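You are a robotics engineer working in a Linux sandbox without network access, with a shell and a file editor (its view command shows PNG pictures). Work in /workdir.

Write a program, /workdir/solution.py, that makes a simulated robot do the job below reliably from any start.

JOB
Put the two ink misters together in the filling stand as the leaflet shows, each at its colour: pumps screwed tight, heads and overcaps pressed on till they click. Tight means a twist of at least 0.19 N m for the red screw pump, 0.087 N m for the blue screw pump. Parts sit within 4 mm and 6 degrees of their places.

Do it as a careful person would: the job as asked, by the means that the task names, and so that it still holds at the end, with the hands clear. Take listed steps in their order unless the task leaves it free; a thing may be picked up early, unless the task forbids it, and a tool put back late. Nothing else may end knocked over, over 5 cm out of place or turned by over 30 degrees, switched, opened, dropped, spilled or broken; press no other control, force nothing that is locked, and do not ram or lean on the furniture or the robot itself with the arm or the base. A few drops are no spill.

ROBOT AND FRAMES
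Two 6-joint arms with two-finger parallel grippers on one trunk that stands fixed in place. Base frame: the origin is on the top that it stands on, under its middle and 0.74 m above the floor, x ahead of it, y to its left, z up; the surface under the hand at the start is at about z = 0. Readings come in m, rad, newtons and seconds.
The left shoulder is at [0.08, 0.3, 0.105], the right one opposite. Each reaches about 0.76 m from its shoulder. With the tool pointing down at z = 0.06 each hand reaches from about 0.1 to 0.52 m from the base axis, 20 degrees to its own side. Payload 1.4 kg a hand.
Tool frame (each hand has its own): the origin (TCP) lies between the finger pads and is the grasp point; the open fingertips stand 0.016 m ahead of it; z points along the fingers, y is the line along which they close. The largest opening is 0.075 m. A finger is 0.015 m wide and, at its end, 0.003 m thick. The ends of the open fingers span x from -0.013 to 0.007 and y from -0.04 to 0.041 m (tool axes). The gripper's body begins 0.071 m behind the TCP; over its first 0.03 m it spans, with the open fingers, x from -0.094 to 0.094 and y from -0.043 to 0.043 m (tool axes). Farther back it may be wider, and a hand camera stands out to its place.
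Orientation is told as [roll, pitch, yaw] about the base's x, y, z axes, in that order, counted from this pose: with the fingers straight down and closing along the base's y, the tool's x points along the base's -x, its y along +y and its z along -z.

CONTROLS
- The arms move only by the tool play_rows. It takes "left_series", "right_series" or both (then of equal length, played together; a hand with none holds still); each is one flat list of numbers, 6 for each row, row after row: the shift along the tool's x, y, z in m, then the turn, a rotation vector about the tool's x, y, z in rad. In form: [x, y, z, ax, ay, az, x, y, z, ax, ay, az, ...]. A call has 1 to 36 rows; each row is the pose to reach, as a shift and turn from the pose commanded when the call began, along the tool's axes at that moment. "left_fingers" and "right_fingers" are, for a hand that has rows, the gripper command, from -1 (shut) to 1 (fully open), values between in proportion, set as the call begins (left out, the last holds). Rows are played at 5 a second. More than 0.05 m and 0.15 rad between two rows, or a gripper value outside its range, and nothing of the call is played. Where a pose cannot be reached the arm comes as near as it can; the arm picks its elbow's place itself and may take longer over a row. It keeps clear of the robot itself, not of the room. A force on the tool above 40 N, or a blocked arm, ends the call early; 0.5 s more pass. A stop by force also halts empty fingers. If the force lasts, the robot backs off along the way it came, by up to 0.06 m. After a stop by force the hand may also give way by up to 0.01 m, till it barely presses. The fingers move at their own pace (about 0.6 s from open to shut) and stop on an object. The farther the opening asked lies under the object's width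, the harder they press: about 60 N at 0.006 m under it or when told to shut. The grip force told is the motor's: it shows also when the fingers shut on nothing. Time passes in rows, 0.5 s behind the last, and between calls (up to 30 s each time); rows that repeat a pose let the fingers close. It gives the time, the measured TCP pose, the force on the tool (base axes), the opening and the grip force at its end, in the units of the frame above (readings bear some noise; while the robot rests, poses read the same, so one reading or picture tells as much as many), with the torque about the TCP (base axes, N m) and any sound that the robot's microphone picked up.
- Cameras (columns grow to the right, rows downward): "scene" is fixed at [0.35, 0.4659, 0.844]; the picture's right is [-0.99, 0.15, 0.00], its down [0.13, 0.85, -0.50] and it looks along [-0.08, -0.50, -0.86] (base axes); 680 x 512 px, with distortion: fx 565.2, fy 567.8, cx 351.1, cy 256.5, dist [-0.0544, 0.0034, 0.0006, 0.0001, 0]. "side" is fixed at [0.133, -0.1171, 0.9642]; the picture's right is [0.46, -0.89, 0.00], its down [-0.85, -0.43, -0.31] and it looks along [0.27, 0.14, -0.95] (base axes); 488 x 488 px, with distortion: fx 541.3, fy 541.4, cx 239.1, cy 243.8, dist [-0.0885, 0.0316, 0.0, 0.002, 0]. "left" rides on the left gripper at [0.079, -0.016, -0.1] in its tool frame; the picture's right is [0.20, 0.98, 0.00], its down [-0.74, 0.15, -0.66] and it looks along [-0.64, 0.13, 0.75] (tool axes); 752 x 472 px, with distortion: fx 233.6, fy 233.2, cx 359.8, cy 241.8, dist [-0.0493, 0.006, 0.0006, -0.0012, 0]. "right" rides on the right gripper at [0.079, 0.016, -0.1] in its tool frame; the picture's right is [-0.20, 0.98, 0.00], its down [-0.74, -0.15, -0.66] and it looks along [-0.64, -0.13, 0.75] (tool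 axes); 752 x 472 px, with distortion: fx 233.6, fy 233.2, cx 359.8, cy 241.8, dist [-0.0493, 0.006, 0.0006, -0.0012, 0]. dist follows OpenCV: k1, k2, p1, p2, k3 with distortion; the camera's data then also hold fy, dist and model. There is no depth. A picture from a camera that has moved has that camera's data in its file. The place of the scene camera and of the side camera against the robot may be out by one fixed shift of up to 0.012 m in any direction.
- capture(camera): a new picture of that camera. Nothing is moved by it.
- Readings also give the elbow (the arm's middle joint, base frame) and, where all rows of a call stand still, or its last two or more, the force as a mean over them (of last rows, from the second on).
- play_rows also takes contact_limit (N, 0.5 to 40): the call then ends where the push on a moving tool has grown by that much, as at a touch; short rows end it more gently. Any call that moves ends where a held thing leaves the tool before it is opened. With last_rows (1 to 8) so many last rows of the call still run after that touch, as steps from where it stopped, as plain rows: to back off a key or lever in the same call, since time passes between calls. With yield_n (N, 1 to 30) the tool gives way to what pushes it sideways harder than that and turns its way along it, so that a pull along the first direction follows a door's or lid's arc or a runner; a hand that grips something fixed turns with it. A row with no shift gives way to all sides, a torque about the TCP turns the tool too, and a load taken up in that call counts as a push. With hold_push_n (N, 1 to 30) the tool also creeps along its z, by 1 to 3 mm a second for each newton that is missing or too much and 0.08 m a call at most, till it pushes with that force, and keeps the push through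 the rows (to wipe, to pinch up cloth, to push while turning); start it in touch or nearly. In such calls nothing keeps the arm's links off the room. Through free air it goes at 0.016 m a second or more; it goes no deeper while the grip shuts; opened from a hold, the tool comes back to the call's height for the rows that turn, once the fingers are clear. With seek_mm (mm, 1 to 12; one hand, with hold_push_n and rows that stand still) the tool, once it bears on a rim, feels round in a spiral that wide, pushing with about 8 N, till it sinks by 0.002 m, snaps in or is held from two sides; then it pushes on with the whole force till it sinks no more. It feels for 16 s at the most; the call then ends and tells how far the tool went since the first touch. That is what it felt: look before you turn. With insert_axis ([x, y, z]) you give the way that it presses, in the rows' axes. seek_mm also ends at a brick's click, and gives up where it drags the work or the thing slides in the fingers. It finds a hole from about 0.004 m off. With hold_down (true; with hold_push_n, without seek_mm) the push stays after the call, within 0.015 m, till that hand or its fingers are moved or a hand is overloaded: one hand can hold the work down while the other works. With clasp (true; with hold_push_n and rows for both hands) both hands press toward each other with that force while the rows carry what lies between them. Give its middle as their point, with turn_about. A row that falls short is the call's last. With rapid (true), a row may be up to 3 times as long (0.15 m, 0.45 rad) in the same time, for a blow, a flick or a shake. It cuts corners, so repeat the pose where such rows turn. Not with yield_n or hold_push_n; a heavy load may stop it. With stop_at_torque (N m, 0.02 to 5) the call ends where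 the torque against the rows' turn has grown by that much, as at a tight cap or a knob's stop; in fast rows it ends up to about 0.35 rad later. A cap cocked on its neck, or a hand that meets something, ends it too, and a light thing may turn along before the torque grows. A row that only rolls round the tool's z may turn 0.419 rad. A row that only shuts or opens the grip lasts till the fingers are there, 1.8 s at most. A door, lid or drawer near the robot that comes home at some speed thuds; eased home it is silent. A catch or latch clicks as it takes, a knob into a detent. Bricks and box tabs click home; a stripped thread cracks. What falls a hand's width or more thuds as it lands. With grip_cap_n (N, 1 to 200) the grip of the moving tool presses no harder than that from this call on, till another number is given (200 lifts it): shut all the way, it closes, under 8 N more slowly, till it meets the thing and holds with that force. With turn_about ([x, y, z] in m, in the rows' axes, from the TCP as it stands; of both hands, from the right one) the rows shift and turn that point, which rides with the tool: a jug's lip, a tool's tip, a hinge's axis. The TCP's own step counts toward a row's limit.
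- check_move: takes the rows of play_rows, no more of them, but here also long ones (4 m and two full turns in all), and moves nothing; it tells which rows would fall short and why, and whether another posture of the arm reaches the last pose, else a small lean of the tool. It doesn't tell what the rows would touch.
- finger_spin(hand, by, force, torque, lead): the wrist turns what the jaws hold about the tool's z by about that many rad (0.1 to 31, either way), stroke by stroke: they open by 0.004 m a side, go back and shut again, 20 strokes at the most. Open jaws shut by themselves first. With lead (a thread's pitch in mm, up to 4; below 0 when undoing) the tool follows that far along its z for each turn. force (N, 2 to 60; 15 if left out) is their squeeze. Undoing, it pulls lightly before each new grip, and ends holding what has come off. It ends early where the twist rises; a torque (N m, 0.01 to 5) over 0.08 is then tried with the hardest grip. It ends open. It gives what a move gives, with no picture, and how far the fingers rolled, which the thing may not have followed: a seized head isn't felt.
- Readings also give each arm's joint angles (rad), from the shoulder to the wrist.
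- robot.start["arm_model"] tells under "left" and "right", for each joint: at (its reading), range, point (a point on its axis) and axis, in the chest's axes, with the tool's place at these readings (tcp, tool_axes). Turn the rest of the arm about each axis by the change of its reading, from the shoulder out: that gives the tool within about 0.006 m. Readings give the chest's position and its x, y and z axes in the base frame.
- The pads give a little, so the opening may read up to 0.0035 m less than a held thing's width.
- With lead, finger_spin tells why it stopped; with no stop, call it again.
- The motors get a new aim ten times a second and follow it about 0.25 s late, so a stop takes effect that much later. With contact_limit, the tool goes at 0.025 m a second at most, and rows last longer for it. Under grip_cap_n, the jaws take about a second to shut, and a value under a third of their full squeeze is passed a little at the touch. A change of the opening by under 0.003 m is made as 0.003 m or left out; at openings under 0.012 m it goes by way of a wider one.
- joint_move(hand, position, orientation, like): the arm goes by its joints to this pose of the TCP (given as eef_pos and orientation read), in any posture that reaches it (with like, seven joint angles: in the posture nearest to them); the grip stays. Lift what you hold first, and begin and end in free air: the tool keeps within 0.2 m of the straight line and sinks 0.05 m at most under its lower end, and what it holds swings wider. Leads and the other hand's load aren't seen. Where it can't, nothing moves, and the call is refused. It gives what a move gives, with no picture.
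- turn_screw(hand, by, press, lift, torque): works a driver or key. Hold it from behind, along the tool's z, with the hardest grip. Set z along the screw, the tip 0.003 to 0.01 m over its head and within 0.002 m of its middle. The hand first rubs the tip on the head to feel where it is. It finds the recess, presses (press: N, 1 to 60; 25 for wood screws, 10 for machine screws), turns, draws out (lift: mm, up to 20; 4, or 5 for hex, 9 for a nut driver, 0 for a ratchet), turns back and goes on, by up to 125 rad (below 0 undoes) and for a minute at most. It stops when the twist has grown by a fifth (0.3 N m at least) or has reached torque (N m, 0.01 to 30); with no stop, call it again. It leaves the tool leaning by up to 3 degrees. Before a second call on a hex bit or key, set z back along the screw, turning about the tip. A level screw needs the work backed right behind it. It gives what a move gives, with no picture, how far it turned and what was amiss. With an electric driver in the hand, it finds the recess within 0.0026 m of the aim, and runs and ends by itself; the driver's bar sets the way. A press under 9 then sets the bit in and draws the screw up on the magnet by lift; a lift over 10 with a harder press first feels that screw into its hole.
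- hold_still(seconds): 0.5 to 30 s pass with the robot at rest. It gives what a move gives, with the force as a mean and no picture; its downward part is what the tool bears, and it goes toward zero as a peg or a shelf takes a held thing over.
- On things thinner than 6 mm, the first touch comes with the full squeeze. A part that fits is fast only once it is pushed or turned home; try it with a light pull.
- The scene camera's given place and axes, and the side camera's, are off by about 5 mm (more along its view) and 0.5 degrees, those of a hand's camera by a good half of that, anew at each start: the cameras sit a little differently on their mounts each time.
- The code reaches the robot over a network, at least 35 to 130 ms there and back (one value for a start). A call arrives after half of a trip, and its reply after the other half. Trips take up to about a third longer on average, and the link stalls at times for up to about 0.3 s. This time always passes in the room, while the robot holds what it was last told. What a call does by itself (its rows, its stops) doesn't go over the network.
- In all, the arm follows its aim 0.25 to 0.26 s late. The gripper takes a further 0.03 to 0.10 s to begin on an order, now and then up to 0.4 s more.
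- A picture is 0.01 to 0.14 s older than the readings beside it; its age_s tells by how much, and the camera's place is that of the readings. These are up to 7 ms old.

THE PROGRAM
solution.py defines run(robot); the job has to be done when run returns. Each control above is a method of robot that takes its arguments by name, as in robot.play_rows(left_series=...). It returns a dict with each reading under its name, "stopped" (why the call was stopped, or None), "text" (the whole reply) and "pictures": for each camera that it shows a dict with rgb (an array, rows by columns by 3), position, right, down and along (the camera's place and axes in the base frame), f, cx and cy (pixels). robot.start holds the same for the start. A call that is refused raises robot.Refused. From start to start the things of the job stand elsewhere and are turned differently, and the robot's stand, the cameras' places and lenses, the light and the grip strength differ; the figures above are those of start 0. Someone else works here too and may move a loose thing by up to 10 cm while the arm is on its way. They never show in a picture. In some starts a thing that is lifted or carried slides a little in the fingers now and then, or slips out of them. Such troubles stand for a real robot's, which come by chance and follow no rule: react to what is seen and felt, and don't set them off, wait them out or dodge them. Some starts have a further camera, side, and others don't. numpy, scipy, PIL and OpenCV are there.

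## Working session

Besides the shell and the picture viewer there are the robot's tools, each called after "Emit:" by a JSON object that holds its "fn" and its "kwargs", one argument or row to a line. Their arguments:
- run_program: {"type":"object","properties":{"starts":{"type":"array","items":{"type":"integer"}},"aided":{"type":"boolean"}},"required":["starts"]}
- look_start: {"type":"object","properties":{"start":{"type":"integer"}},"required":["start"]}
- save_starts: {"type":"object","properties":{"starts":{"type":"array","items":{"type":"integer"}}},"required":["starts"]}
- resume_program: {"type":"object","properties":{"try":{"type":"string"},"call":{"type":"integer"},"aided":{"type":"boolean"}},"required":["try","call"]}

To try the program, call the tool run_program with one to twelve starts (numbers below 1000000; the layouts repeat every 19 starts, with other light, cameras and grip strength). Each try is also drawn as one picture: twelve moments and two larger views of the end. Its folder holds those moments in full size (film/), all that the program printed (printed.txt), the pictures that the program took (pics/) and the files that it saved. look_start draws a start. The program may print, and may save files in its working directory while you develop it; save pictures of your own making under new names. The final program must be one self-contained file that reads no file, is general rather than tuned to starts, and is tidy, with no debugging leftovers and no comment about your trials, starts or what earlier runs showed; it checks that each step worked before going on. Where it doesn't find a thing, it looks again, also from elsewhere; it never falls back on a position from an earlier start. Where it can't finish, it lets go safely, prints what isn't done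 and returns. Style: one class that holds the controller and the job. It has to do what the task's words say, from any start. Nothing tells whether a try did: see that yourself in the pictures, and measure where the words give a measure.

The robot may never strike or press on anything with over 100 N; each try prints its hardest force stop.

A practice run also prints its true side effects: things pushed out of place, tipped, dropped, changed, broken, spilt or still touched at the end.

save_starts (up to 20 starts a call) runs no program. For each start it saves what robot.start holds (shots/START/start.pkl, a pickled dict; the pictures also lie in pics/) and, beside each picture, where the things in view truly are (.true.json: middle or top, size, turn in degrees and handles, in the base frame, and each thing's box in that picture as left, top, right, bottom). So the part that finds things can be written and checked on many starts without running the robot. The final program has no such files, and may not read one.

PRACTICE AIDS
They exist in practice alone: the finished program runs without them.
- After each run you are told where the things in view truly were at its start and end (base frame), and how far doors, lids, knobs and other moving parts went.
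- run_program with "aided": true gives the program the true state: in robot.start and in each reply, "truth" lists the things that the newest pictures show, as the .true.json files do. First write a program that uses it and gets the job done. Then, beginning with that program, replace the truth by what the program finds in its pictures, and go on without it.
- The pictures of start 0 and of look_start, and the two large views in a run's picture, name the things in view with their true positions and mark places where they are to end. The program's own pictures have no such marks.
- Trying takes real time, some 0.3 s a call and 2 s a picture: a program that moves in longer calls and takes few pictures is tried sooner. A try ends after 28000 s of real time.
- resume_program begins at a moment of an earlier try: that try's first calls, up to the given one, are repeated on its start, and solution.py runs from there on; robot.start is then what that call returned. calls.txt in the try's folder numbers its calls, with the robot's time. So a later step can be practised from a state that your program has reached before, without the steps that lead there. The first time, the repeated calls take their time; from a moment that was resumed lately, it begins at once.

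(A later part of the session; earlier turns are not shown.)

```bash
cd /workdir && sed -n 1,420p src/50_control.py
```

```text
class Misters:
    """The controller of the two arms and the job that it does. A step that goes wrong raises RuntimeError."""

    def __init__(self, robot):
        self.robot = robot
        self.now = dict(robot.start)
        self.arms = {hand: make_arm(robot.start, hand) for hand in HANDS}
        for hand, arm in self.arms.items():
            arm.command, arm.adrift, arm.parked, arm.low = self.joints(hand), True, False, 0.0
            arm.play, arm.droop, arm.lag = np.zeros(6), np.zeros(6), FRICTION.copy()
            arm.gains = white_balance(robot.start["pictures"][hand])
            side = 1 if hand == "left" else -1
            poses = [([x, side * y, z], hand_pose(side * heading, lean, side * way))
                     for x, y, z, heading, lean, way in SURVEY]
            arm.survey = [solve_joints(arm, p, r, model=chain)[0] for p, r in poses]
        self.room = [make_thing("table", None, np.zeros(3))]
        self.things = {key: make_thing(*key) for key in [("stand", None), *product(PARTS, HOLES)]}
        self.views, self.pictures, self.sweeps = [], 0, 0
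        self.current, self.choice, self.held = None, None, None

    # ------------------------------------------------------------ readings

    def call(self, name, **arguments):
        try:
            reply = getattr(self.robot, name)(**arguments)
        except self.robot.Refused as refusal:
            raise RuntimeError(f"{name} was refused: {refusal}") from None
        self.now.update(reply)
        if self.current and any(sound in str(reply.get("heard")) for sound in ("snap", "click")):
            self.current.clicked = True
        return reply

    def read_pose(self, hand):
        roll, pitch, yaw = self.now[hand + "_orientation"]
        return np.array(self.now[hand + "_eef_pos"]), about(2, yaw) @ about(1, pitch) @ about(0, roll) @ DOWN

    def joints(self, hand):
        coarse = np.array(self.now[hand + "_joint angles"])[JOINTS]
        return (coarse + solve_joints(self.arms[hand], *self.read_pose(hand), coarse, chain, 2)[0]) / 2

    def pose(self, hand):
        return true_chain(self.arms[hand], self.joints(hand), self.arms[hand].play)[:2]

    def opening(self, hand):
        return self.now[hand + "_opening"]

    # ------------------------------------------------------------ motion

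    def play(self, hand, postures, **options):
        """Plays joint commands as rows, with further rows between those that lie too far apart."""
        arm = self.arms[hand]
        postures = np.clip(np.vstack([arm.command, postures]), arm.limits[:, 0] + 0.004, arm.limits[:, 1] - 0.004)
        p, r = chain(arm, postures)[:2]
        sizes = np.maximum(np.linalg.norm(np.diff(p, axis=0), axis=1) / 0.046,
                           np.linalg.norm(turn_of(r[1:] @ inverse(r[:-1])), axis=1) / 0.143)
        rows = np.vstack([np.linspace(a, b, int(size) + 2)[1:] for a, b, size in zip(postures, postures[1:], sizes)])
        arm.parked = False
        for first in range(0, len(rows), 36):
            (p0, r0), (p, r) = chain(arm, arm.command)[:2], chain(arm, rows[first:first + 36])[:2]
            series = np.c_[(p - p0) @ r0, turn_of(r0.T @ r)].ravel().tolist()
            stopped = self.call("play_rows", **{hand + "_series": series}, **options)["stopped"]
            arm.command = self.joints(hand) if stopped else rows[first:first + 36][-1]
            arm.play = np.tanh((arm.command - arm.droop - self.joints(hand)) / 0.004)
            if stopped:
                arm.adrift = True
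                raise RuntimeError(f"the {hand} arm was stopped: {stopped}")

    def grip(self, hand, opening, force=200):
        fingers = {hand + "_fingers": float(np.clip(opening / 0.0375 - 1, -1, 1))}
        self.play(hand, [self.arms[hand].command] * (4 if opening else 7), grip_cap_n=force, **fingers)

    def anchor(self, hand):
        """Rows count from the pose commanded last; a joint move in free air makes that pose known."""
        arm = self.arms[hand]
        command = solve_joints(arm, *self.read_pose(hand), self.joints(hand), chain)[0]
        self.call("joint_move", hand=hand, position=list(self.now[hand + "_eef_pos"]),
                  orientation=list(self.now[hand + "_orientation"]))
        arm.command, arm.adrift, arm.droop = command, False, np.zeros(6)

    def glide(self, hand, p, r, free=True):
        """A slow straight move that leads every joint by its friction, and in free air learns that friction."""
        arm, start = self.arms[hand], self.joints(hand)
        p0, r0 = true_chain(arm, start)[:2]
        twist = turn_of(r @ r0.T)
        parts = np.linspace(0, 1, 3 + int(np.linalg.norm(p - p0) / 0.007 + np.linalg.norm(twist) / 0.06))[:, None]
        way, room = solve_joints(arm, p0 + (p - p0) * parts, turn(twist * parts) @ r0, start + 0 * parts)
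        way = np.vstack([start, way[1:][np.cumprod(room[1:] > -0.05) > 0]])
        if len(way) > 1:
            signs = np.tanh(np.diff(way, axis=0) * len(way) / 0.003)
            leads = np.maximum(arm.lag, free * signs[0] * (arm.command - arm.droop - start))
            rows = way[1:] + leads * signs + arm.droop
            self.play(hand, np.vstack([rows, rows[-1]]))
            steady = free * (np.abs(way[-1] - start) > 0.012) * (np.abs(signs.mean(0)) > 0.9)
            lag = np.clip((rows[-1] - arm.droop - self.joints(hand)) * signs[-1], 0.003, 0.03)
            arm.lag += 0.5 * steady * (lag - arm.lag)

    def shift(self, hand, rise, free=True):
        p, r = self.pose(hand)
        self.glide(hand, p + rise * UP, r, free)

    def place(self, hand, goal, tolerance=0.001):
        """Brings the joints to a posture closely: shakes off their friction and makes up for the arm's droop."""
        arm = self.arms[hand]
        p, r = true_chain(arm, goal)[:2]
        if np.linalg.norm(p - self.pose(hand)[0]) > 0.005:
            self.glide(hand, p, r)
        for _ in range(3):
            centre = goal + arm.droop
            self.play(hand, np.vstack([centre, centre + SHAKE, centre]))
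            arm.play = np.zeros(6)
            arm.droop = np.clip(arm.droop + 0.7 * (goal - self.joints(hand)), -0.025, 0.025)
            if np.linalg.norm(p - self.pose(hand)[0]) < tolerance:
                break

    def swing(self, hand, point, depth):
        """Lowers a point of the tool by the shoulder alone, so that the other joints stay exactly where they are."""
        arm, q = self.arms[hand], self.joints(hand)
        p, r, points, axes = true_chain(arm, q)
        angle = -depth / jacobian(p + r @ point, points, axes)[2, 1]
        goal = arm.command.copy()
        goal[1] = q[1] + arm.droop[1] + np.sign(angle) * arm.lag[1] + angle
        self.play(hand, np.linspace(arm.command, goal, 3 + int(abs(goal[1] - arm.command[1]) / 0.006))[1:])

    def bearing(self, hand, q, force):
        """The commands with which the fingertips push down with a force in these postures."""
        arm = self.arms[hand]
        p, r, points, axes = true_chain(arm, q)
        torques = -force * jacobian(p + apply(r, FINGERTIP), points, axes)[..., 2, :]
        return q + arm.droop + torques / STIFFNESS + FRICTION * [0, 1, 1, 0, 0, 0] * np.sign(force)

    def push(self, hand, q, force):
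        command = self.bearing(hand, q, force)
        self.play(hand, np.vstack([spaced(self.arms[hand], [self.arms[hand].command, command], 0.008), command]))

    def withdraw(self, hand):
        """Goes straight up from where the hand has been working low."""
        arm = self.arms[hand]
        height, arm.low = arm.low - self.pose(hand)[0][2], 0.0
        if height > 0.003:
            self.shift(hand, height, free=False)

    def way(self, hand, goal):
        arm = self.arms[hand]
        return route(arm, self.joints(hand), goal, self.opening(hand), self.obstacles(hand), self.load(hand))

    def best_reached(self, options, rise=0.0):
        """Of options, each with a merit, a hand and a tool pose, the best that a free way leads over, or None."""
        for option in sorted(options, key=lambda option: -option.merit)[:24]:
            option.q, room = solve_joints(self.arms[option.hand], option.p + rise * UP, option.r)
            if room >= 0 and self.way(option.hand, option.q) is not None:
                return option
        return None

    def travel(self, hand, goal):
        """Takes a hand to a posture over a free way, the other one parked."""
        for other, arm in self.arms.items():
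            if other != hand and not arm.parked:
                self.park(other)
        self.fly(hand, goal)

    def fly(self, hand, goal):
        arm = self.arms[hand]
        self.withdraw(hand)
        if arm.adrift:
            self.anchor(hand)
        stations = self.way(hand, goal)
        if stations is None:
            raise RuntimeError(f"the {hand} arm has no free way")
        stations = [arm.command, *(stations[1:] + arm.droop)]
        self.play(hand, np.vstack([np.vstack([spaced(arm, [a, b], 0.03), b]) for a, b in zip(stations, stations[1:])
                                   if a is stations[0] or np.abs(a - b).max() > 1e-3]))

    def park(self, hand):
        self.fly(hand, self.arms[hand].survey[-1])
        self.arms[hand].parked = True

    # ------------------------------------------------------------ the scene

    def resting(self, *but):
        """The room and the things whose places are known."""
        but += (self.held.thing,) if self.held else ()
        return self.room + [thing for thing in self.things.values()
                            if thing.t is not None and not thing.joined and not any(thing is other for other in but)]

    def obstacles(self, hand, *but):
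        other = self.arms[HANDS[hand == "left"]]
        return self.resting(*but) + gripper_things(*true_chain(other, other.survey[-1])[:2], 0.075)

    def load(self, hand):
        if not self.held or self.held.hand != hand:
            return np.zeros((0, 3))
        return surface(self.held.thing.pieces, 0.012) @ self.held.r.T + self.held.t

    def base_of(self, part):
        return self.things[("stand", None) if part.kind == "bottle" else ("bottle", part.colour)]

    def on_axis(self, part, z):
        """The point at a height on the axis of the part's place."""
        base = self.base_of(part)
        foot = base.t + base.r @ HOLES[part.colour] if part.kind == "bottle" else base.t
        return foot + base.r[:, 2] * (z - foot[2])

    def home(self, part):
        """The part where it is to be let go of."""
        return moved(part, self.on_axis(part, PARTS[part.kind].seat + THREAD * (part.kind == "pump")), np.eye(3))

    def at_home(self, part):
        highest = self.home(part).t[2] + (0.0045 if part.kind == "cap" else 0.0035)
        return (np.linalg.norm(part.t - self.on_axis(part, part.t[2])) < 0.003 and plumb(part)
                and PARTS[part.kind].seat - 0.003 < part.t[2] < highest)

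    # ------------------------------------------------------------ seeing

    def look(self, hand, free=True):
        """A picture from a hand, its camera placed by the arm's calibration and by the board's grid."""
        arm = self.arms[hand]
        free = free and not (self.held and self.held.thing.kind == "bottle")
        view = make_view(self.call("capture", camera=hand)["pictures"][hand], arm.gains)
        p, r = self.read_pose(hand)
        shot = Record(q=self.joints(hand), play=arm.play, mount_t=(view.t - p) @ r, mount_r=r.T @ view.r)
        view.t, view.r, j = camera_pose(arm, shot)
        information = gauge(view, j @ arm.spread @ j.T + POSE_NOISE * (4 if free else 16))
        if information is not None and free:
            shot.t, shot.r, shot.information = view.t, view.r, information
            arm.shots.append(shot)
            calibrate(arm)
        self.pictures += 1
        view.hand, view.shot, view.number, view.opening = hand, shot, self.pictures, self.opening(hand)
        view.slack = 2.0 if information is None else 0.5
        mount(view, arm)
        self.views = self.views[-39:] + [view]
        if information is not None and view.t[2] > 0.14:
            self.review(view)
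        return view

    def around(self, thing, view):
        """What else may hide the thing in a view."""
        holds_other = self.held and self.held.thing is not thing and self.held.hand == view.hand
        return self.resting(thing) + ([carried(self.held, *view.tool)] if holds_other else [])

    def review(self, view):
        """Notes the things that a view shows not to be where they were. If they are many, the view is at fault."""
        fits = [(thing, fit_thing(thing, [view], self.around(thing, view), resting_doubt(thing, 0.003), (6, 3)))
                for thing in self.resting() if thing.kind in RESTS and thing.missed is None and not thing.seated]
        gone = [thing for thing, fit in fits if fit.expected > 30 and fit.support < 0.25]
        if len(gone) > 2:
            view.slack = 2.0
        else:
            for thing in gone:
                thing.missed = view.number

    def follow(self, thing, view):
        """Updates a resting thing's place from one view. In the fingers' shade a part of its outline has to do."""
        others, reaches, wedged = self.around(thing, view), (14, 8, 5, 3, 2), False
        fit = near = fit_thing(thing, [view], others, resting_doubt(thing, 0.001))
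        if near.expected < 12:
            return
        if near.support < 0.65:
            fit = favoured(near, fit_thing(thing, [view], others, resting_doubt(thing), reaches))
            if thing.seated:
                tipped = favoured(near, fit_thing(thing, [view], others, wedging_doubt(), reaches))
                wedged = tipped.support > fit.support and not plumb(tipped)
        if fit.support > 0.58 and not wedged:
            thing.t, thing.r, thing.missed = fit.t, fit.r, None
        elif wedged or near.support < 0.4 or np.linalg.norm(near.t - thing.t) > 0.002:
            thing.missed = thing.missed or view.number
            raise RuntimeError(f"the {name_of(thing)} isn't seen where it was")

    def confirm(self, part, view, planned, others_too=True):
        """Makes sure that a plan still holds."""
        self.follow(part, view)
        if np.linalg.norm(part.t - planned) > 0.004 or others_too and any(thing.missed for thing in self.resting()):
            raise RuntimeError("things have moved")

    def look_at(self, point, way=None):
        """A view of a point from a direction, or else from one that the latest views haven't had."""
        r = hand_pose(np.arange(24) * np.pi / 12, np.array([[0.0], [0.3], [0.6]])) + np.zeros((4, 1, 1, 1, 1))
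        p = point - r[..., 0] * 0.025 - r[..., 2] * np.array([0.05, 0.09, 0.13, 0.16])[:, None, None, None]
        p, r = p[p[..., 2] > 0.135], r[p[..., 2] > 0.135]
        sights = p + r @ [0.079, 0, -0.1] - point
        far, sights = np.linalg.norm(sights, axis=1), unit(sights)
        if way is None:
            earlier = unit([view.t - point for view in self.views[-4:]])
            merit = np.minimum(np.arccos(np.clip(sights @ earlier.T, -1, 1)).min(1), 0.7)
        else:
            merit = 2 * sights @ way
        merit += (cast(self.resting(), point + 0.003 * UP, sights).depths > far) - 2 * far
        options = []
        for hand in [self.held.hand] if self.held else HANDS:
            arm = self.arms[hand]
            worth = rate(arm, p, r, self.opening(hand), 0, self.obstacles(hand), self.load(hand))[1]
            options += [Record(merit=worth[k] + merit[k] - 0.15 * arm.parked, hand=hand, p=p[k], r=r[k])
                        for k in np.flatnonzero(worth > 0.7)]
        best = self.best_reached(options)
        if not best:
            raise RuntimeError("no camera can be brought to look")
        self.travel(best.hand, best.q)
        return self.look(best.hand)

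    def sweep(self):
        """Views of the whole board, with the cameras turned differently from one time to the next."""
        roll, self.sweeps = np.eye(6)[5] * (0, 0.5, -0.5, 0.25, -0.25)[self.sweeps % 5], self.sweeps + 1
        for hand in [self.held.hand] if self.held else HANDS:
            arm = self.arms[hand]
            for q in arm.survey:
                self.travel(hand, np.clip(q + roll, arm.limits[:, 0] + 0.02, arm.limits[:, 1] - 0.02))
                self.look(hand)

    def link_arms(self):
        """Each arm counts the grid's cells from its own readings; the stand as both see it makes the counts agree."""
        known = self.room + [make_thing("board", None, find_board(self.views))]
        sides = [[view for view in self.views if view.hand == hand] for hand in HANDS]
        stand = best_fit(fit for views in sides for fit in search(make_thing("stand"), views, known))
        if not stand:
            return False
        shifted = [moved(stand, stand.t + GRID * np.r_[cells, 0], stand.r) for cells in product(range(-3, 4), repeat=2)]
        stands = [best_fit(fit_thing(guess, views, known, resting_doubt(guess, 0.002), (3, 2)) for guess in shifted)
                  for views in sides]
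        if min(stand.support for stand in stands) < 0.6:
            return False
        arm, shift = self.arms["right"], np.round((stands[0].t - stands[1].t) / GRID) * GRID
        arm.errors[:3] += shift
        for record in arm.shots + [view for view in self.views if view.hand == "right"]:
            record.t = record.t + shift
        for view in self.views:
            mount(view, self.arms[view.hand])
        middle = find_board(self.views)
        self.room += [make_thing("board", None, middle), make_thing("leaflet", None, middle)]
        self.room += [make_thing("base", None, (arm.points[0] + arm.errors[:3]) * [1, 1, 0])
                      for arm in self.arms.values()]
        return True

    def possible(self, fit, known):
        """No part lies inside another thing, or lower on its mister than its seat."""
        if fit.kind not in PARTS:
            return True
        if np.linalg.norm(fit.t - self.on_axis(fit, fit.t[2])) < 0.006:
            return fit.t[2] > PARTS[fit.kind].seat - 0.003
        centres = np.array([piece.centre for piece in fit.pieces if piece.edged])
        return clearance(known, centres @ fit.r.T + fit.t).min() > 0.003

    def candidate(self, thing):
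        """The best place for a missed thing in the views since then: loose, or on its mister."""
        views = [view for view in self.views if view.number >= thing.missed]
        known = [other for other in self.resting(thing) if other.missed is None]
        fits = search(thing, views, known)
        if thing.seated:
            fits += [fit_thing(self.home(thing), views[-6:], known, resting_doubt(thing), WIDE)]
        if thing is self.current:
            home, doubt = self.home(thing), np.diag([0.001, 0.001, 0.003, 0.01, 0.01, 0.01]) ** 2
            fits += [fit_thing(moved(home, home.t + rise * UP, home.r), views[-6:], known, doubt, WIDE)
                     for rise in (-0.005, 0, 0.005, 0.012, 0.022)]
        fits = sorted((fit for fit in fits if self.possible(fit, known)), key=lambda fit: -fit.support)
        if fits and fits[0].support < 0.75:
            freer = (leaning(fit, views, known) for fit in fits[:4])
            return favoured(fits[0], best_fit(fit for fit in freer if self.possible(fit, known)) or fits[0])
        return best_fit(fits)

    def find(self, thing):
        """Finds a missed thing again: in the latest views, then from other sides, then all over the board."""
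        for attempt in range(12):
            fit = self.candidate(thing)
            if fit and fit.support > 0.64 and fit.sightings > 1:
                break
            likely = fit if fit and fit.support > (0.5 if attempt else 0.64) else thing
            if attempt % 4 == 3 or likely.t is None:
                thing.missed = self.pictures + 1
                self.sweep()
            else:
                self.look_at(middle_of(likely))
        else:
            raise RuntimeError(f"the {name_of(thing)} isn't found")
        thing.facing = thing.kind not in SMALL or thing.facing and np.linalg.norm(fit.t - thing.t) < 0.004
        thing.t, thing.r, thing.since, thing.missed = fit.t, fit.r, thing.missed, None
        if thing.seated:
            self.follow(self.base_of(thing), self.views[-1])
            thing.seated = self.at_home(thing)
        if thing.kind == "pump":
            self.place_rack()
        for other in self.things.values():
            if other.seated and thing.kind == "stand":
                other.t = self.home(other).t

    def place_rack(self):
        """The rack stands under the pumps that hang in it."""
        hanging = [pump for pump in self.resting() if pump.kind == "pump" and pump.missed is None
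                   and abs(pump.t[2] - RACK_Z) < 0.002 and pump.r[2, 2] > 0.99]
        if len(hanging) == 2:
            x, y, _ = hanging[1].t - hanging[0].t
            self.things.setdefault(("rack", None), make_thing("rack", None, np.zeros(3))).r = about(2, np.arctan2(y, x))
        rack = self.things.get(("rack", None))
        if rack and hanging:
            rack.t = np.mean([pump.t - rack.r @ HOOKS[pump.colour] for pump in hanging], 0) * [1, 1, 0] + MAT_Z * UP

    def refresh(self):
        for thing in list(self.things.values()):
            if thing.missed is not None and not thing.joined and not (self.held and self.held.thing is thing):
                self.find(thing)

    def tell_ends(self, part):
        """Makes the open end of a cap or head its foot, looking at its ends if the views so far don't tell."""
        length = PARTS[part.kind].length
        for attempt in range(4):
            evidence = hollowness(part, [view for view in self.views if view.number >= part.since], self.resting(part))
            if abs(evidence) > 0.8 or attempt == 3:
                break
            axis = part.r[:, 2] * (np.sign(part.r[2, 2]) if abs(part.r[2, 2]) > 0.7 else (-1) ** attempt)
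            self.follow(part, self.look_at(middle_of(part) + axis * (length / 2 + 0.002), unit(axis + 0.5 * UP)))
        if evidence < 0:
            part.t, part.r = part.t + part.r[:, 2] * length, part.r @ DOWN
        part.facing = True

    # ------------------------------------------------------------ picking and putting

    def open_spots(self, part):
        """An open spot of the board for each hand."""
        spots = self.room[1].t + list(product(np.arange(-0.11, 0.11, 0.02), np.arange(-0.34, 0.35, 0.02), [0.03]))
        openness = clearance(self.resting(part)[len(self.room):], spots, 0.07)
        return [spots[(openness - 0.15 * np.linalg.norm(spots[:, :2] - handy, axis=1)).argmax()]
                for handy in ((0.3, 0.16), (0.3, -0.16))]
```

```bash
cd /workdir && sed -n 420,900p src/50_control.py
```

```text
                for handy in ((0.3, 0.16), (0.3, -0.16))]

    def grips(self, hand, posed, part, styles, limit=9.0):
        return rate_grips(self.arms[hand], posed, styles, self.obstacles(hand, part), limit)

    def detours(self, part):
        """Poses to let go of the part in, each with the worth of the best grip that takes it on from there to its
        place. A head or cap that is upside down is let go of aslant, so that it falls on its side."""
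        styles, spots, inverted, found = grip_styles(part.kind), self.open_spots(part), part.r[2, 2] < -0.5, []
        homes = {hand: self.grips(hand, self.home(part), part, styles).worth for hand in HANDS}
        rests = RESTS[part.kind][1:] if inverted or part.kind == "pump" else RESTS[part.kind]
        for spot, (tilt, _, _) in product(spots, rests):
            for spin in about(2, np.arange(12 if tilt else 1) * np.pi / 6):
                rest = laid(part, spot, spin @ about(1, tilt))
                onward = max((self.grips(hand, rest, part, styles, homes[hand]).worth - styles.awkward).max()
                             for hand in HANDS)
                found += [(laid(part, spot, spin @ about(1, tilt + slant)), max(onward, 0.05) - 0.2 * slant)
                          for slant in ((0, 0.25, 0.5) if inverted else (0,))]
        return found + [(laid(part, spot, part.r), -0.5) for spot in spots]

    def choose_grip(self, part):
        """A grip that also suits the part's place, or else a rest on the way. Grips that gave trouble count less."""
        styles = grip_styles(part.kind)
        picks = {hand: self.grips(hand, part, part, styles) for hand in HANDS}

        def options(posed, cost):
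            for hand, pick in picks.items():
                worth = self.grips(hand, posed, part, styles, pick.worth).worth
                for k in np.flatnonzero(worth):
                    yield Record(merit=worth[k] - styles.awkward[k] - cost - 0.25 * part.tried.count((hand, k)),
                                 hand=hand, style=k, p=pick.p[k], r=pick.r[k], opening=pick.opening[k],
                                 width=styles.width[k])

        found = list(options(self.home(part), 0))
        if all(option.merit < 0.2 for option in found) and any(pick.worth.any() for pick in picks.values()):
            found += [option for rest, onward in self.detours(part) for option in options(rest, 0.9 - min(onward, 0.6))]
        distinct = {(option.hand, option.style): option for option in sorted(found, key=lambda option: option.merit)}
        return self.best_reached(distinct.values(), PARTS[part.kind].lift)

    def choose_nudge(self, part):
        """A free way to push a part toward the open: the hand, the tool's pose behind the part, and its shift."""
        middle, things = middle_of(part), self.resting(part)[len(self.room):]
        cloud = surface([piece for piece in part.pieces if piece.edged], 0.008) @ part.r.T + part.t + 0.002 * UP
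        ways = about(2, np.arange(24) * np.pi / 12)[:, 0]
        gaps = clearance(things, cloud + ways[:, None, None] * np.linspace(0, 0.04, 5)[:, None, None]).min(-1)
        ends = middle + 0.04 * ways
        merit = clearance(things, ends, 0.07) - [0.01 * part.tried.count(k) for k in range(len(ways))]
        merit -= 0.5 * np.linalg.norm(ends[:, None] - self.open_spots(part), axis=2).min(1)
        r = hand_pose(np.arange(12)[:, None, None] * np.pi / 6, np.array([[0.15], [0.45], [0.75]]),
                      np.arange(8) * np.pi / 4).reshape(-1, 3, 3)
        for k in sorted(np.flatnonzero(gaps.min(1) > min(gaps[0, 0], 0.0015) - 0.0005), key=lambda k: -merit[k]):
            tips = middle - ways[k] * (((middle - cloud) @ ways[k]).max() + 0.012)
            p, options = np.r_[tips[:2], lowest(part) + 0.006] - r[..., 2] * FINGERTIP[2], []
            for hand, arm in self.arms.items():
                first, worth = rate(arm, p, r, 0, 0.04, self.obstacles(hand))
                for reach in (0.025, 0.05):
                    q, then = rate(arm, p + reach * ways[k], r, 0, 0.04, self.obstacles(hand, part), wanted=worth > 0)
                    worth = np.minimum(worth, then) * (np.abs(q - first).max(1) < 0.8)
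                options.append((worth.max(), hand, worth.argmax()))
            worth, hand, pose = max(options)
            if worth > 0.4:
                part.tried.append(int(k))
                return hand, p[pose], r[pose], 0.05 * ways[k]
        raise RuntimeError(f"there is no room to get at the {name_of(part)}")

    def nudge(self, part):
        """Pushes a part that can't be gripped along its floor with the shut fingertips."""
        if part.kind not in SMALL and part.r[2, 2] > 0.9:
            raise RuntimeError(f"there is no room to grip the {name_of(part)}")
        hand, p, r, shift = self.choose_nudge(part)
        self.grip(hand, 0, 20)
        self.travel(hand, self.posture(hand, p + 0.04 * UP, r))
        self.arms[hand].low = p[2] + 0.04
        self.place(hand, self.posture(hand, p + 0.035 * UP, r))
        self.confirm(part, self.look(hand), part.t)
        p, r = self.in_arm_frame(self.views[-1], p, r)
        part.missed = self.pictures + 1
        self.place(hand, self.posture(hand, p, r))
        self.glide(hand, p + shift, r, free=False)
        self.withdraw(hand)

    def in_arm_frame(self, view, p, r=np.eye(3)):
        """A pose seen in the view just taken, as the arm's joints would place it."""
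        (p0, r0), (p1, r1) = view.tool, self.pose(view.hand)
        return p1 + r1 @ r0.T @ (p - p0), r1 @ r0.T @ r

    def posture(self, hand, p, r):
        q, room = solve_joints(self.arms[hand], p, r)
        if room < 0:
            raise RuntimeError(f"the {hand} arm doesn't reach")
        return q

    def pick(self, part):
        size, plan = PARTS[part.kind], self.choose_grip(part)
        if not plan:
            return self.nudge(part)
        hand, p, r, self.choice = plan.hand, plan.p, plan.r, (plan.hand, plan.style)
        arm, planned = self.arms[hand], moved(part, part.t, part.r)
        self.grip(hand, plan.opening)
        self.travel(hand, plan.q)
        top = max((piece.points @ part.r[2]).max() for piece in part.pieces) + part.t[2]
        for step in range(6):
            view = self.look(hand)
            self.confirm(part, view, planned.t, step < 2)
            change = part.r @ planned.r.T
            goal = self.in_arm_frame(view, part.t + change @ (p - planned.t), change @ r)
            arm.low, miss = p[2] + size.lift, np.abs((goal[0] - self.pose(hand)[0]) @ r)
            if step == 0:
                self.place(hand, self.posture(hand, goal[0] + min(top + 0.024 - p[2], size.lift) * UP, goal[1]))
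            elif (miss < np.array([0.0015, 0.0012, 0.001]) * (1 + step / 4)).all():
                break
            else:
                self.glide(hand, *goal)
        else:
            raise RuntimeError(f"the fingers don't come to the {name_of(part)}")
        self.grip(hand, 0, size.force)
        view = self.look(hand, free=False)
        fit, (p, r) = fit_thing(part, [view], self.around(part, view), resting_doubt(part, 0.001)), view.tool
        held = self.held = relative(fit, p, r)
        held.hand, held.thing, held.width, held.opening = hand, part, plan.width, plan.opening
        held.patience = len(part.tried) + (-1 if aslant(part) else 1 if part.kind in SMALL else 5)
        self.check_grip()
        square_in_fingers(held)
        posed = carried(held, p, r)
        fit = self.fit_held(posed, view, 1)
        held.seen, held.bias = relative(fit, view.t, view.r), relative(posed, fit.t, fit.r)
        self.take_up()

    def gripping(self):
        return -0.0045 < self.opening(self.held.hand) - self.held.width < 0.0025

    def check_grip(self):
        if not self.gripping():
            raise RuntimeError(f"the {name_of(self.held.thing)} isn't in the grip")

    def fit_held(self, posed, view, play):
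        """The held part as a view shows it, given some play to slide down and to turn between the pads."""
        (p, r), axes = view.tool, np.kron(np.eye(2), view.tool[1])
        spread = np.array([0.0004, 0.0002, 0.0004, 0.004, 0.025, 0.004]) * [play, 1, play, 1, play, 1]
        doubt = axes @ np.diag(spread ** 2) @ axes.T + np.diag([0, 0, 0.003 * min(play, 1), 0, 0, 0]) ** 2
        doubt = pivoted(doubt, p + r[:, 2] * PARTS[posed.kind].depth - posed.t)
        return fit_thing(posed, [view], self.around(self.held.thing, view), doubt, WIDE if play >= 1 else (2,))

    def check_hold(self, view):
        """Looks whether the part has slid in the fingers. The view taken at the grip tells how such a fit errs. A small
        part has to have shifted in the picture, since blur alone can make it seem farther off."""
        self.check_grip()
        held = self.held
        posed = carried(held.seen, view.t, view.r)
        best = self.fit_held(posed, view, 0.1)
        needed = max(best.support + 0.06 + 3 / (best.expected + 1), 0.45)
        for slide, play in ((0, 1), (0.005, 3), (0.012, 3), (0.02, 3)):
            if needed < 0.8:
                fit = self.fit_held(moved(posed, posed.t - slide * UP, posed.r), view, play)
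                shift = np.linalg.norm(project(view, middle_of(fit)) - project(view, middle_of(posed)))
                if fit.support > needed and (shift > 1.6 or fit.kind not in SMALL):
                    best, needed = fit, fit.support + 0.03
        held.seen, found = relative(best, view.t, view.r), relative(carried(held.bias, best.t, best.r), *view.tool)
        held.t, held.r = found.t, found.r

    def holds_down(self, kind):
        """Whether the held part is of a kind and down on its place."""
        part = carried(self.held, *self.pose(self.held.hand))
        return part.kind == kind and np.linalg.norm(part.t - self.home(part).t) < 0.008

    def tug(self):
        """Lifts the held pump a little. If its bottle comes along, the thread has caught; both are lowered again."""
        hand, bottle = self.held.hand, self.base_of(self.held.thing)
        self.swing(hand, self.held.t, -0.008)
        view = self.look(hand, free=False)
        others, doubt = self.around(bottle, view), resting_doubt(bottle, 0.0004)
        resting, *lifted = (fit_thing(moved(bottle, bottle.t + rise * UP, bottle.r), [view], others, doubt)
                            for rise in (0, 0.005, 0.008))
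        caught = favoured(resting, best_fit(lifted)) is not resting
        if caught:
            self.swing(hand, self.held.t, 0.009)
        return caught

    def take_up(self):
        """Draws the hand back with the held part. A bottle that is wedged in its hole is only set upright, and a pump
        that has caught its thread is left there."""
        hand, part = self.held.hand, self.held.thing
        if self.holds_down("bottle"):
            r = self.upright(hand)
            self.glide(hand, self.home(part).t + 0.002 * UP - r @ self.held.t, r, free=False)
            self.lose()
        elif self.holds_down("pump") and self.tug():
            self.release()
            part.t, part.r = self.home(part).t, np.eye(3)
        self.withdraw(hand)

    def upright(self, hand):
        """The tool's axes, turned such that what it holds stands upright."""
        r = self.pose(hand)[1]
        return righting(r @ self.held.r[:, 2]) @ r if self.held else r

    def release(self):
        """Opens the fingers and notes where the part was let go of."""
        held, self.held = self.held, None
        part = carried(held, *self.pose(held.hand))
        held.thing.t, held.thing.r = part.t, part.r
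        self.grip(held.hand, held.opening)
        self.withdraw(held.hand)

    def lose(self):
        """Lets go of the part where it has to be looked for afterwards."""
        part = self.held.thing
        part.missed, part.facing = self.pictures + 1, part.kind not in SMALL
        self.release()

    def stance_for(self, goals):
        """The best tool pose that brings the held part to one of some poses, each given with its worth."""
        held, options = self.held, []
        style = Record(p=-(held.t @ held.r)[None], r=held.r.T[None], width=np.array([held.width]))
        for posed, onward in goals:
            found = self.grips(held.hand, posed, held.thing, style)
            options += [Record(merit=min(worth, onward) + 0.1 * worth, hand=held.hand, p=p, r=r, opening=opening)
                        for worth, p, r, opening in zip(found.worth, found.p, found.r, found.opening) if worth]
        return self.best_reached(options, PARTS[held.thing.kind].lift)

    def carry(self, stance):
        self.travel(stance.hand, stance.q)
        self.arms[stance.hand].low, self.held.opening = stance.p[2] + PARTS[self.held.thing.kind].lift, stance.opening

    def set_aside(self):
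        """Puts the held part down on the board, so that it can be gripped in a better way."""
        hand, part = self.held.hand, self.held.thing
        stance = self.stance_for(self.detours(part))
        if not stance:
            raise RuntimeError(f"there is no room to put the {name_of(part)} down")
        self.carry(stance)
        self.check_hold(self.look(hand))
        self.place(hand, self.posture(hand, stance.p + 0.02 * UP, stance.r))
        view = self.look(hand)
        self.check_hold(view)
        self.shift(hand, MAT_Z - lowest(carried(self.held, *view.tool)), free=False)
        self.lose()

    def aim(self, hand, part, z, tolerance, height=0.0, offset=(0, 0, 0)):
        """Brings the fingertips, or a height on the held part, closely above a point of the part's place, such that a
        swing of the shoulder lands on it. Returns that point of the tool and how far above it is."""
        arm, gap = self.arms[hand], 0.006
        for attempt in range(6):
            view = self.look(hand)
            if self.held:
                self.check_hold(view)
            self.follow(self.base_of(part), view)
            p, r = self.pose(hand)
            target = self.in_arm_frame(view, self.on_axis(part, z))[0] + offset
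            point = self.held.t + self.held.r[:, 2] * height if self.held else CORNER
            upright = self.upright(hand)
            goal = self.posture(hand, target - upright @ point, upright)
            way = jacobian(target, *true_chain(arm, goal)[2:])[:3, 1]
            rise = (p + r @ point - target)[2]
            miss = np.linalg.norm(p + r @ point - target - way * rise / way[2])
            if attempt and miss < tolerance + 0.0002 * attempt and abs(rise - gap) < 0.003:
                return point, rise
            self.place(hand, goal + np.eye(6)[1] * gap / way[2], 0.0007)
        raise RuntimeError(f"the {name_of(part)} doesn't come over its place")

    def enter(self, height, rim, tolerance, depth, force, needed):
        """Leads a height on the held part past the rim that it has to clear, trying a little aside if it sits up."""
        hand, part = self.held.hand, self.held.thing
        across = unit(self.pose(hand)[1][:, 1] * [1, 1, 0])
        ahead = np.cross(UP, across)
        for offset in max(1.3 * tolerance, 0.0007) * np.array([0 * UP, ahead, -ahead, 0 * UP, across, -across]):
            point, rise = self.aim(hand, part, rim, tolerance, height, offset)
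            self.swing(hand, point, rise + depth)
            if force:
                self.press(hand, [force])
            self.check_grip()
            posed = carried(self.held, *self.look(hand, free=False).tool)
            if part.clicked or posed.t[2] + posed.r[2, 2] * height < rim - needed:
                return
            if not self.holds_down("pump"):
                self.swing(hand, point, -0.008)
            elif self.tug():
                return
        raise RuntimeError(f"the {name_of(part)} doesn't go in")

    def put(self):
        """Carries the held part to its place and lets go of it there."""
        hand, part = self.held.hand, self.held.thing
        stance = self.stance_for([(self.home(part), 1)])
        if not stance or len(part.tried) > self.held.patience:
            return self.set_aside()
        self.carry(stance)
        for entry in ENTRIES[part.kind]:
            self.enter(*entry)
        if part.kind == "bottle":
            self.shift(hand, PARTS["bottle"].seat - 0.001 - carried(self.held, *self.pose(hand)).t[2], free=False)
            self.press(hand, [3])
        if part.kind == "head" and stance.r[2, 2] < -0.8:
            self.press(hand, (8, 14, 20, 26))
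        self.release()
        self.inspect(hand, part)

    # ------------------------------------------------------------ fastening

    def inspect(self, hand, part):
        """Measures a part that has been put on its place."""
        view, base = self.look(hand), self.base_of(part)
        self.follow(base, view)
        posed = moved(part, self.on_axis(part, part.t[2]), np.eye(3))
        doubt = np.diag([0.0003, 0.0003, 0.004, 0.01, 0.01, 0.01]) ** 2
        if part.kind == "bottle":
            posed, doubt = self.home(part), resting_doubt(posed, 0.002)
        fit = fit_thing(posed, [view], self.around(part, view), doubt, WIDE)
        if fit.support < 0.48 or not self.at_home(fit):
            part.missed = view.number
            raise RuntimeError(f"the {name_of(part)} isn't seen on its place")
        part.t, part.r, part.missed = fit.t, fit.r, None

    def press(self, hand, forces):
        """Pushes down harder and harder till something clicks."""
        q = self.joints(hand)
        for force in forces:
            if not self.current.clicked:
                self.push(hand, q, force)
        self.push(hand, q, 0)

    def stances(self, part, z, leans, opening, *but):
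        """For each hand: tool poses with the fingertips on the part's axis, by lean and heading, rated."""
        r = hand_pose(np.arange(48) * -np.pi / 24, np.array(leans)[:, None])
        p = self.on_axis(part, z) - r @ FINGERTIP
        for hand, arm in self.arms.items():
            yield hand, p, r, *rate(arm, p, r, opening, 0.03, self.obstacles(hand, *but))

    def press_home(self, part):
        """Presses a head or cap down with the shut fingertips."""
        top, leans = part.t[2] + PARTS[part.kind].length, (0.1, 0.2, 0.35, 0.5)
        options = [Record(merit=worth[i, k] - 0.4 * leans[i] - 0.05 * self.arms[hand].parked, hand=hand, p=p[i, k],
                          r=r[i, k])
                   for hand, p, r, _, worth in self.stances(part, top, leans, 0, part, self.base_of(part))
                   for i, k in np.argwhere(worth)]
        stance = self.best_reached(options, 0.03)
        if not stance:
            raise RuntimeError(f"there is no room to press the {name_of(part)}")
        hand = stance.hand
        self.grip(hand, 0, 20)
        self.travel(hand, stance.q)
        self.arms[hand].low = stance.p[2] + 0.03
        ahead = unit(stance.r[:, 0] * [1, 1, 0]) * (0, 0.0015, 0, -0.0015)[len(part.tried) % 4]
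        point, rise = self.aim(hand, part, top, 0.001, offset=ahead)
        self.swing(hand, point, rise + 0.004)
        self.press(hand, (10, 16, 22, 28, 33))
        self.withdraw(hand)
        self.grip(hand, 0.05)
        self.inspect(hand, part)

    def plan_strokes(self, pump):
        """The longest clockwise stroke round the pump, as the tool's axes along it."""
        options = []
        for hand, p, r, q, worth in self.stances(pump, GRIP_Z, (0.26, 0.2, 0.35, 0.45), 0.046):
            for i, first in np.argwhere(worth > 0.4):
                k = (first + np.arange(21)) % 48
                smooth = np.r_[True, np.abs(np.diff(q[i, k], axis=0)).max(1) < 0.35]
                k = k[np.cumprod((worth[i, k] > 0.4) & smooth) > 0]
                options.append(Record(merit=len(k) - 1.5 * i + 3 * worth[i, k].mean(), hand=hand, p=p[i, first],
                                      r=r[i, first], axes=r[i, k]))
        plan = self.best_reached([option for option in options if len(option.axes) > 4], 0.03 + THREAD)
        if not plan:
            raise RuntimeError(f"there is no room to turn the {name_of(pump)}")
        return plan

    def stroke(self, hand, pump, axes, force, firm):
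        """Grips the pump's step, bears down, so that the bottle can't turn along, and turns briskly, so that it can't
        creep. The fingers open unloaded, or they would drag it aslant. Returns the twists read on the way."""
        arm, z = self.arms[hand], pump.t[2] + GRIP_Z - PARTS["pump"].seat
        tips = self.in_arm_frame(self.views[-1], self.on_axis(pump, z))[0]
        way = solve_joints(arm, tips - axes @ FINGERTIP, axes)[0]
        self.place(hand, way[0], 0.0015)
        self.grip(hand, 0, 200 if firm else 30)
        if not 0.015 < self.opening(hand) < 0.029:
            raise RuntimeError(f"the {name_of(pump)} isn't in the grip")
        self.push(hand, way[0], force)
        twists = []
        for part in np.array_split(way[1:], len(way) // 5 if firm else 1):
            self.play(hand, self.bearing(hand, part, force))
            twists.append(self.now[hand + "_moment"][2])
        self.push(hand, way[-1], -1 if firm else 0)
        self.grip(hand, 0.046)
        self.play(hand, way[::-1] + arm.droop)
        return twists

    def screw(self, pump):
        """Runs the pump down its thread and tightens it. The wrist's own friction shows in the twist that is read."""
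        plan = self.plan_strokes(pump)
        hand, axes = plan.hand, plan.axes
        self.grip(hand, 0.046)
        self.travel(hand, plan.q)
        self.arms[hand].low = plan.p[2] + 0.03 + THREAD
        needed, force, twists = TIGHT[pump.colour], 12 + 110 * TIGHT[pump.colour], []
        for _ in range(6 + 150 // len(axes)):
            self.inspect(hand, pump)
            if sum(twist > needed + WRIST_FRICTION for twist in twists) >= 3:
                return self.withdraw(hand)
            if pump.t[2] > PARTS["pump"].seat + 0.0025:
                self.stroke(hand, pump, axes, 8, firm=False)
            else:
                twists += self.stroke(hand, pump, axes, min(force + max(len(twists) - 6, 0), 35), firm=True)
        raise RuntimeError(f"the {name_of(pump)} doesn't get tight")

    def join(self, part, z):
        """Counts a part, with its foot at a height, as a piece of its bottle."""
        bottle, rise = self.base_of(part), (z - PARTS["bottle"].seat) * UP
        bottle.pieces = bottle.pieces + [convex((piece.points + rise) * 1000, piece.tint, piece.edged)
                                         for piece in part.pieces]
        part.joined = True

    def fasten_pump(self, pump):
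        """If the screwing breaks off after the thread has caught, pump and bottle are looked for as one."""
        bottle = self.base_of(pump)
        bottle.pieces, pump.joined, pump.missed = SHAPES["bottle"], False, None
        pump.t = self.on_axis(pump, pump.t[2])
        try:
            self.screw(pump)
        except RuntimeError:
            if pump.t[2] < self.home(pump).t[2] - 0.0015:
                self.join(pump, pump.t[2])
                bottle.missed = self.pictures + 1
            raise

    def fasten(self, part):
        """Makes a part that is on its place fast."""
        if part.kind == "pump":
            self.fasten_pump(part)
        elif part.kind in SMALL and not part.clicked:
            self.press_home(part)
            if not part.clicked:
                part.missed = self.pictures
                raise RuntimeError(f"the {name_of(part)} doesn't click")
        part.seated = True
        if part.kind != "bottle":
            self.join(part, PARTS[part.kind].seat)

    # ------------------------------------------------------------ the job

    def survey(self):
        for hand, arm in self.arms.items():
            p, r = self.read_pose(hand)
            way = solve_joints(arm, p + [[0, 0, 0.025], [-0.08, 0, 0.04]], r, model=chain)[0]
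            self.play(hand, spaced(arm, [arm.command, *way], 0.03))
        for _ in range(5):
            self.views = []
            self.sweep()
            if self.link_arms():
                break
        else:
            raise RuntimeError("the stand isn't found")
        self.refresh()

    def undone(self):
        return [part for part in self.things.values() if part.kind in PARTS and not part.seated]

    def advance(self):
        """Does the next step with a part of the first kind that isn't done."""
        self.refresh()
        parts = [part for part in self.undone() if part.kind == self.undone()[0].kind]
        part = self.current = min(parts, key=lambda part: part.put_off)
        if self.held and self.held.thing is part:
            self.put()
        elif self.held:
            self.set_aside()
        elif part.joined or self.at_home(part):
            self.fasten(part)
        elif not part.facing:
            self.tell_ends(part)
        else:
            part.clicked = False
            self.pick(part)

    def recover(self):
        """After a step went wrong: keeps a part that is still well held, else lets go, and draws the hands back."""
        if self.held and (self.held.thing.clicked or not self.gripping()):
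            self.lose()
        elif self.held:
            self.take_up()
        for hand, arm in self.arms.items():
            if arm.low and not self.held:
                self.push(hand, self.joints(hand), 0)
```

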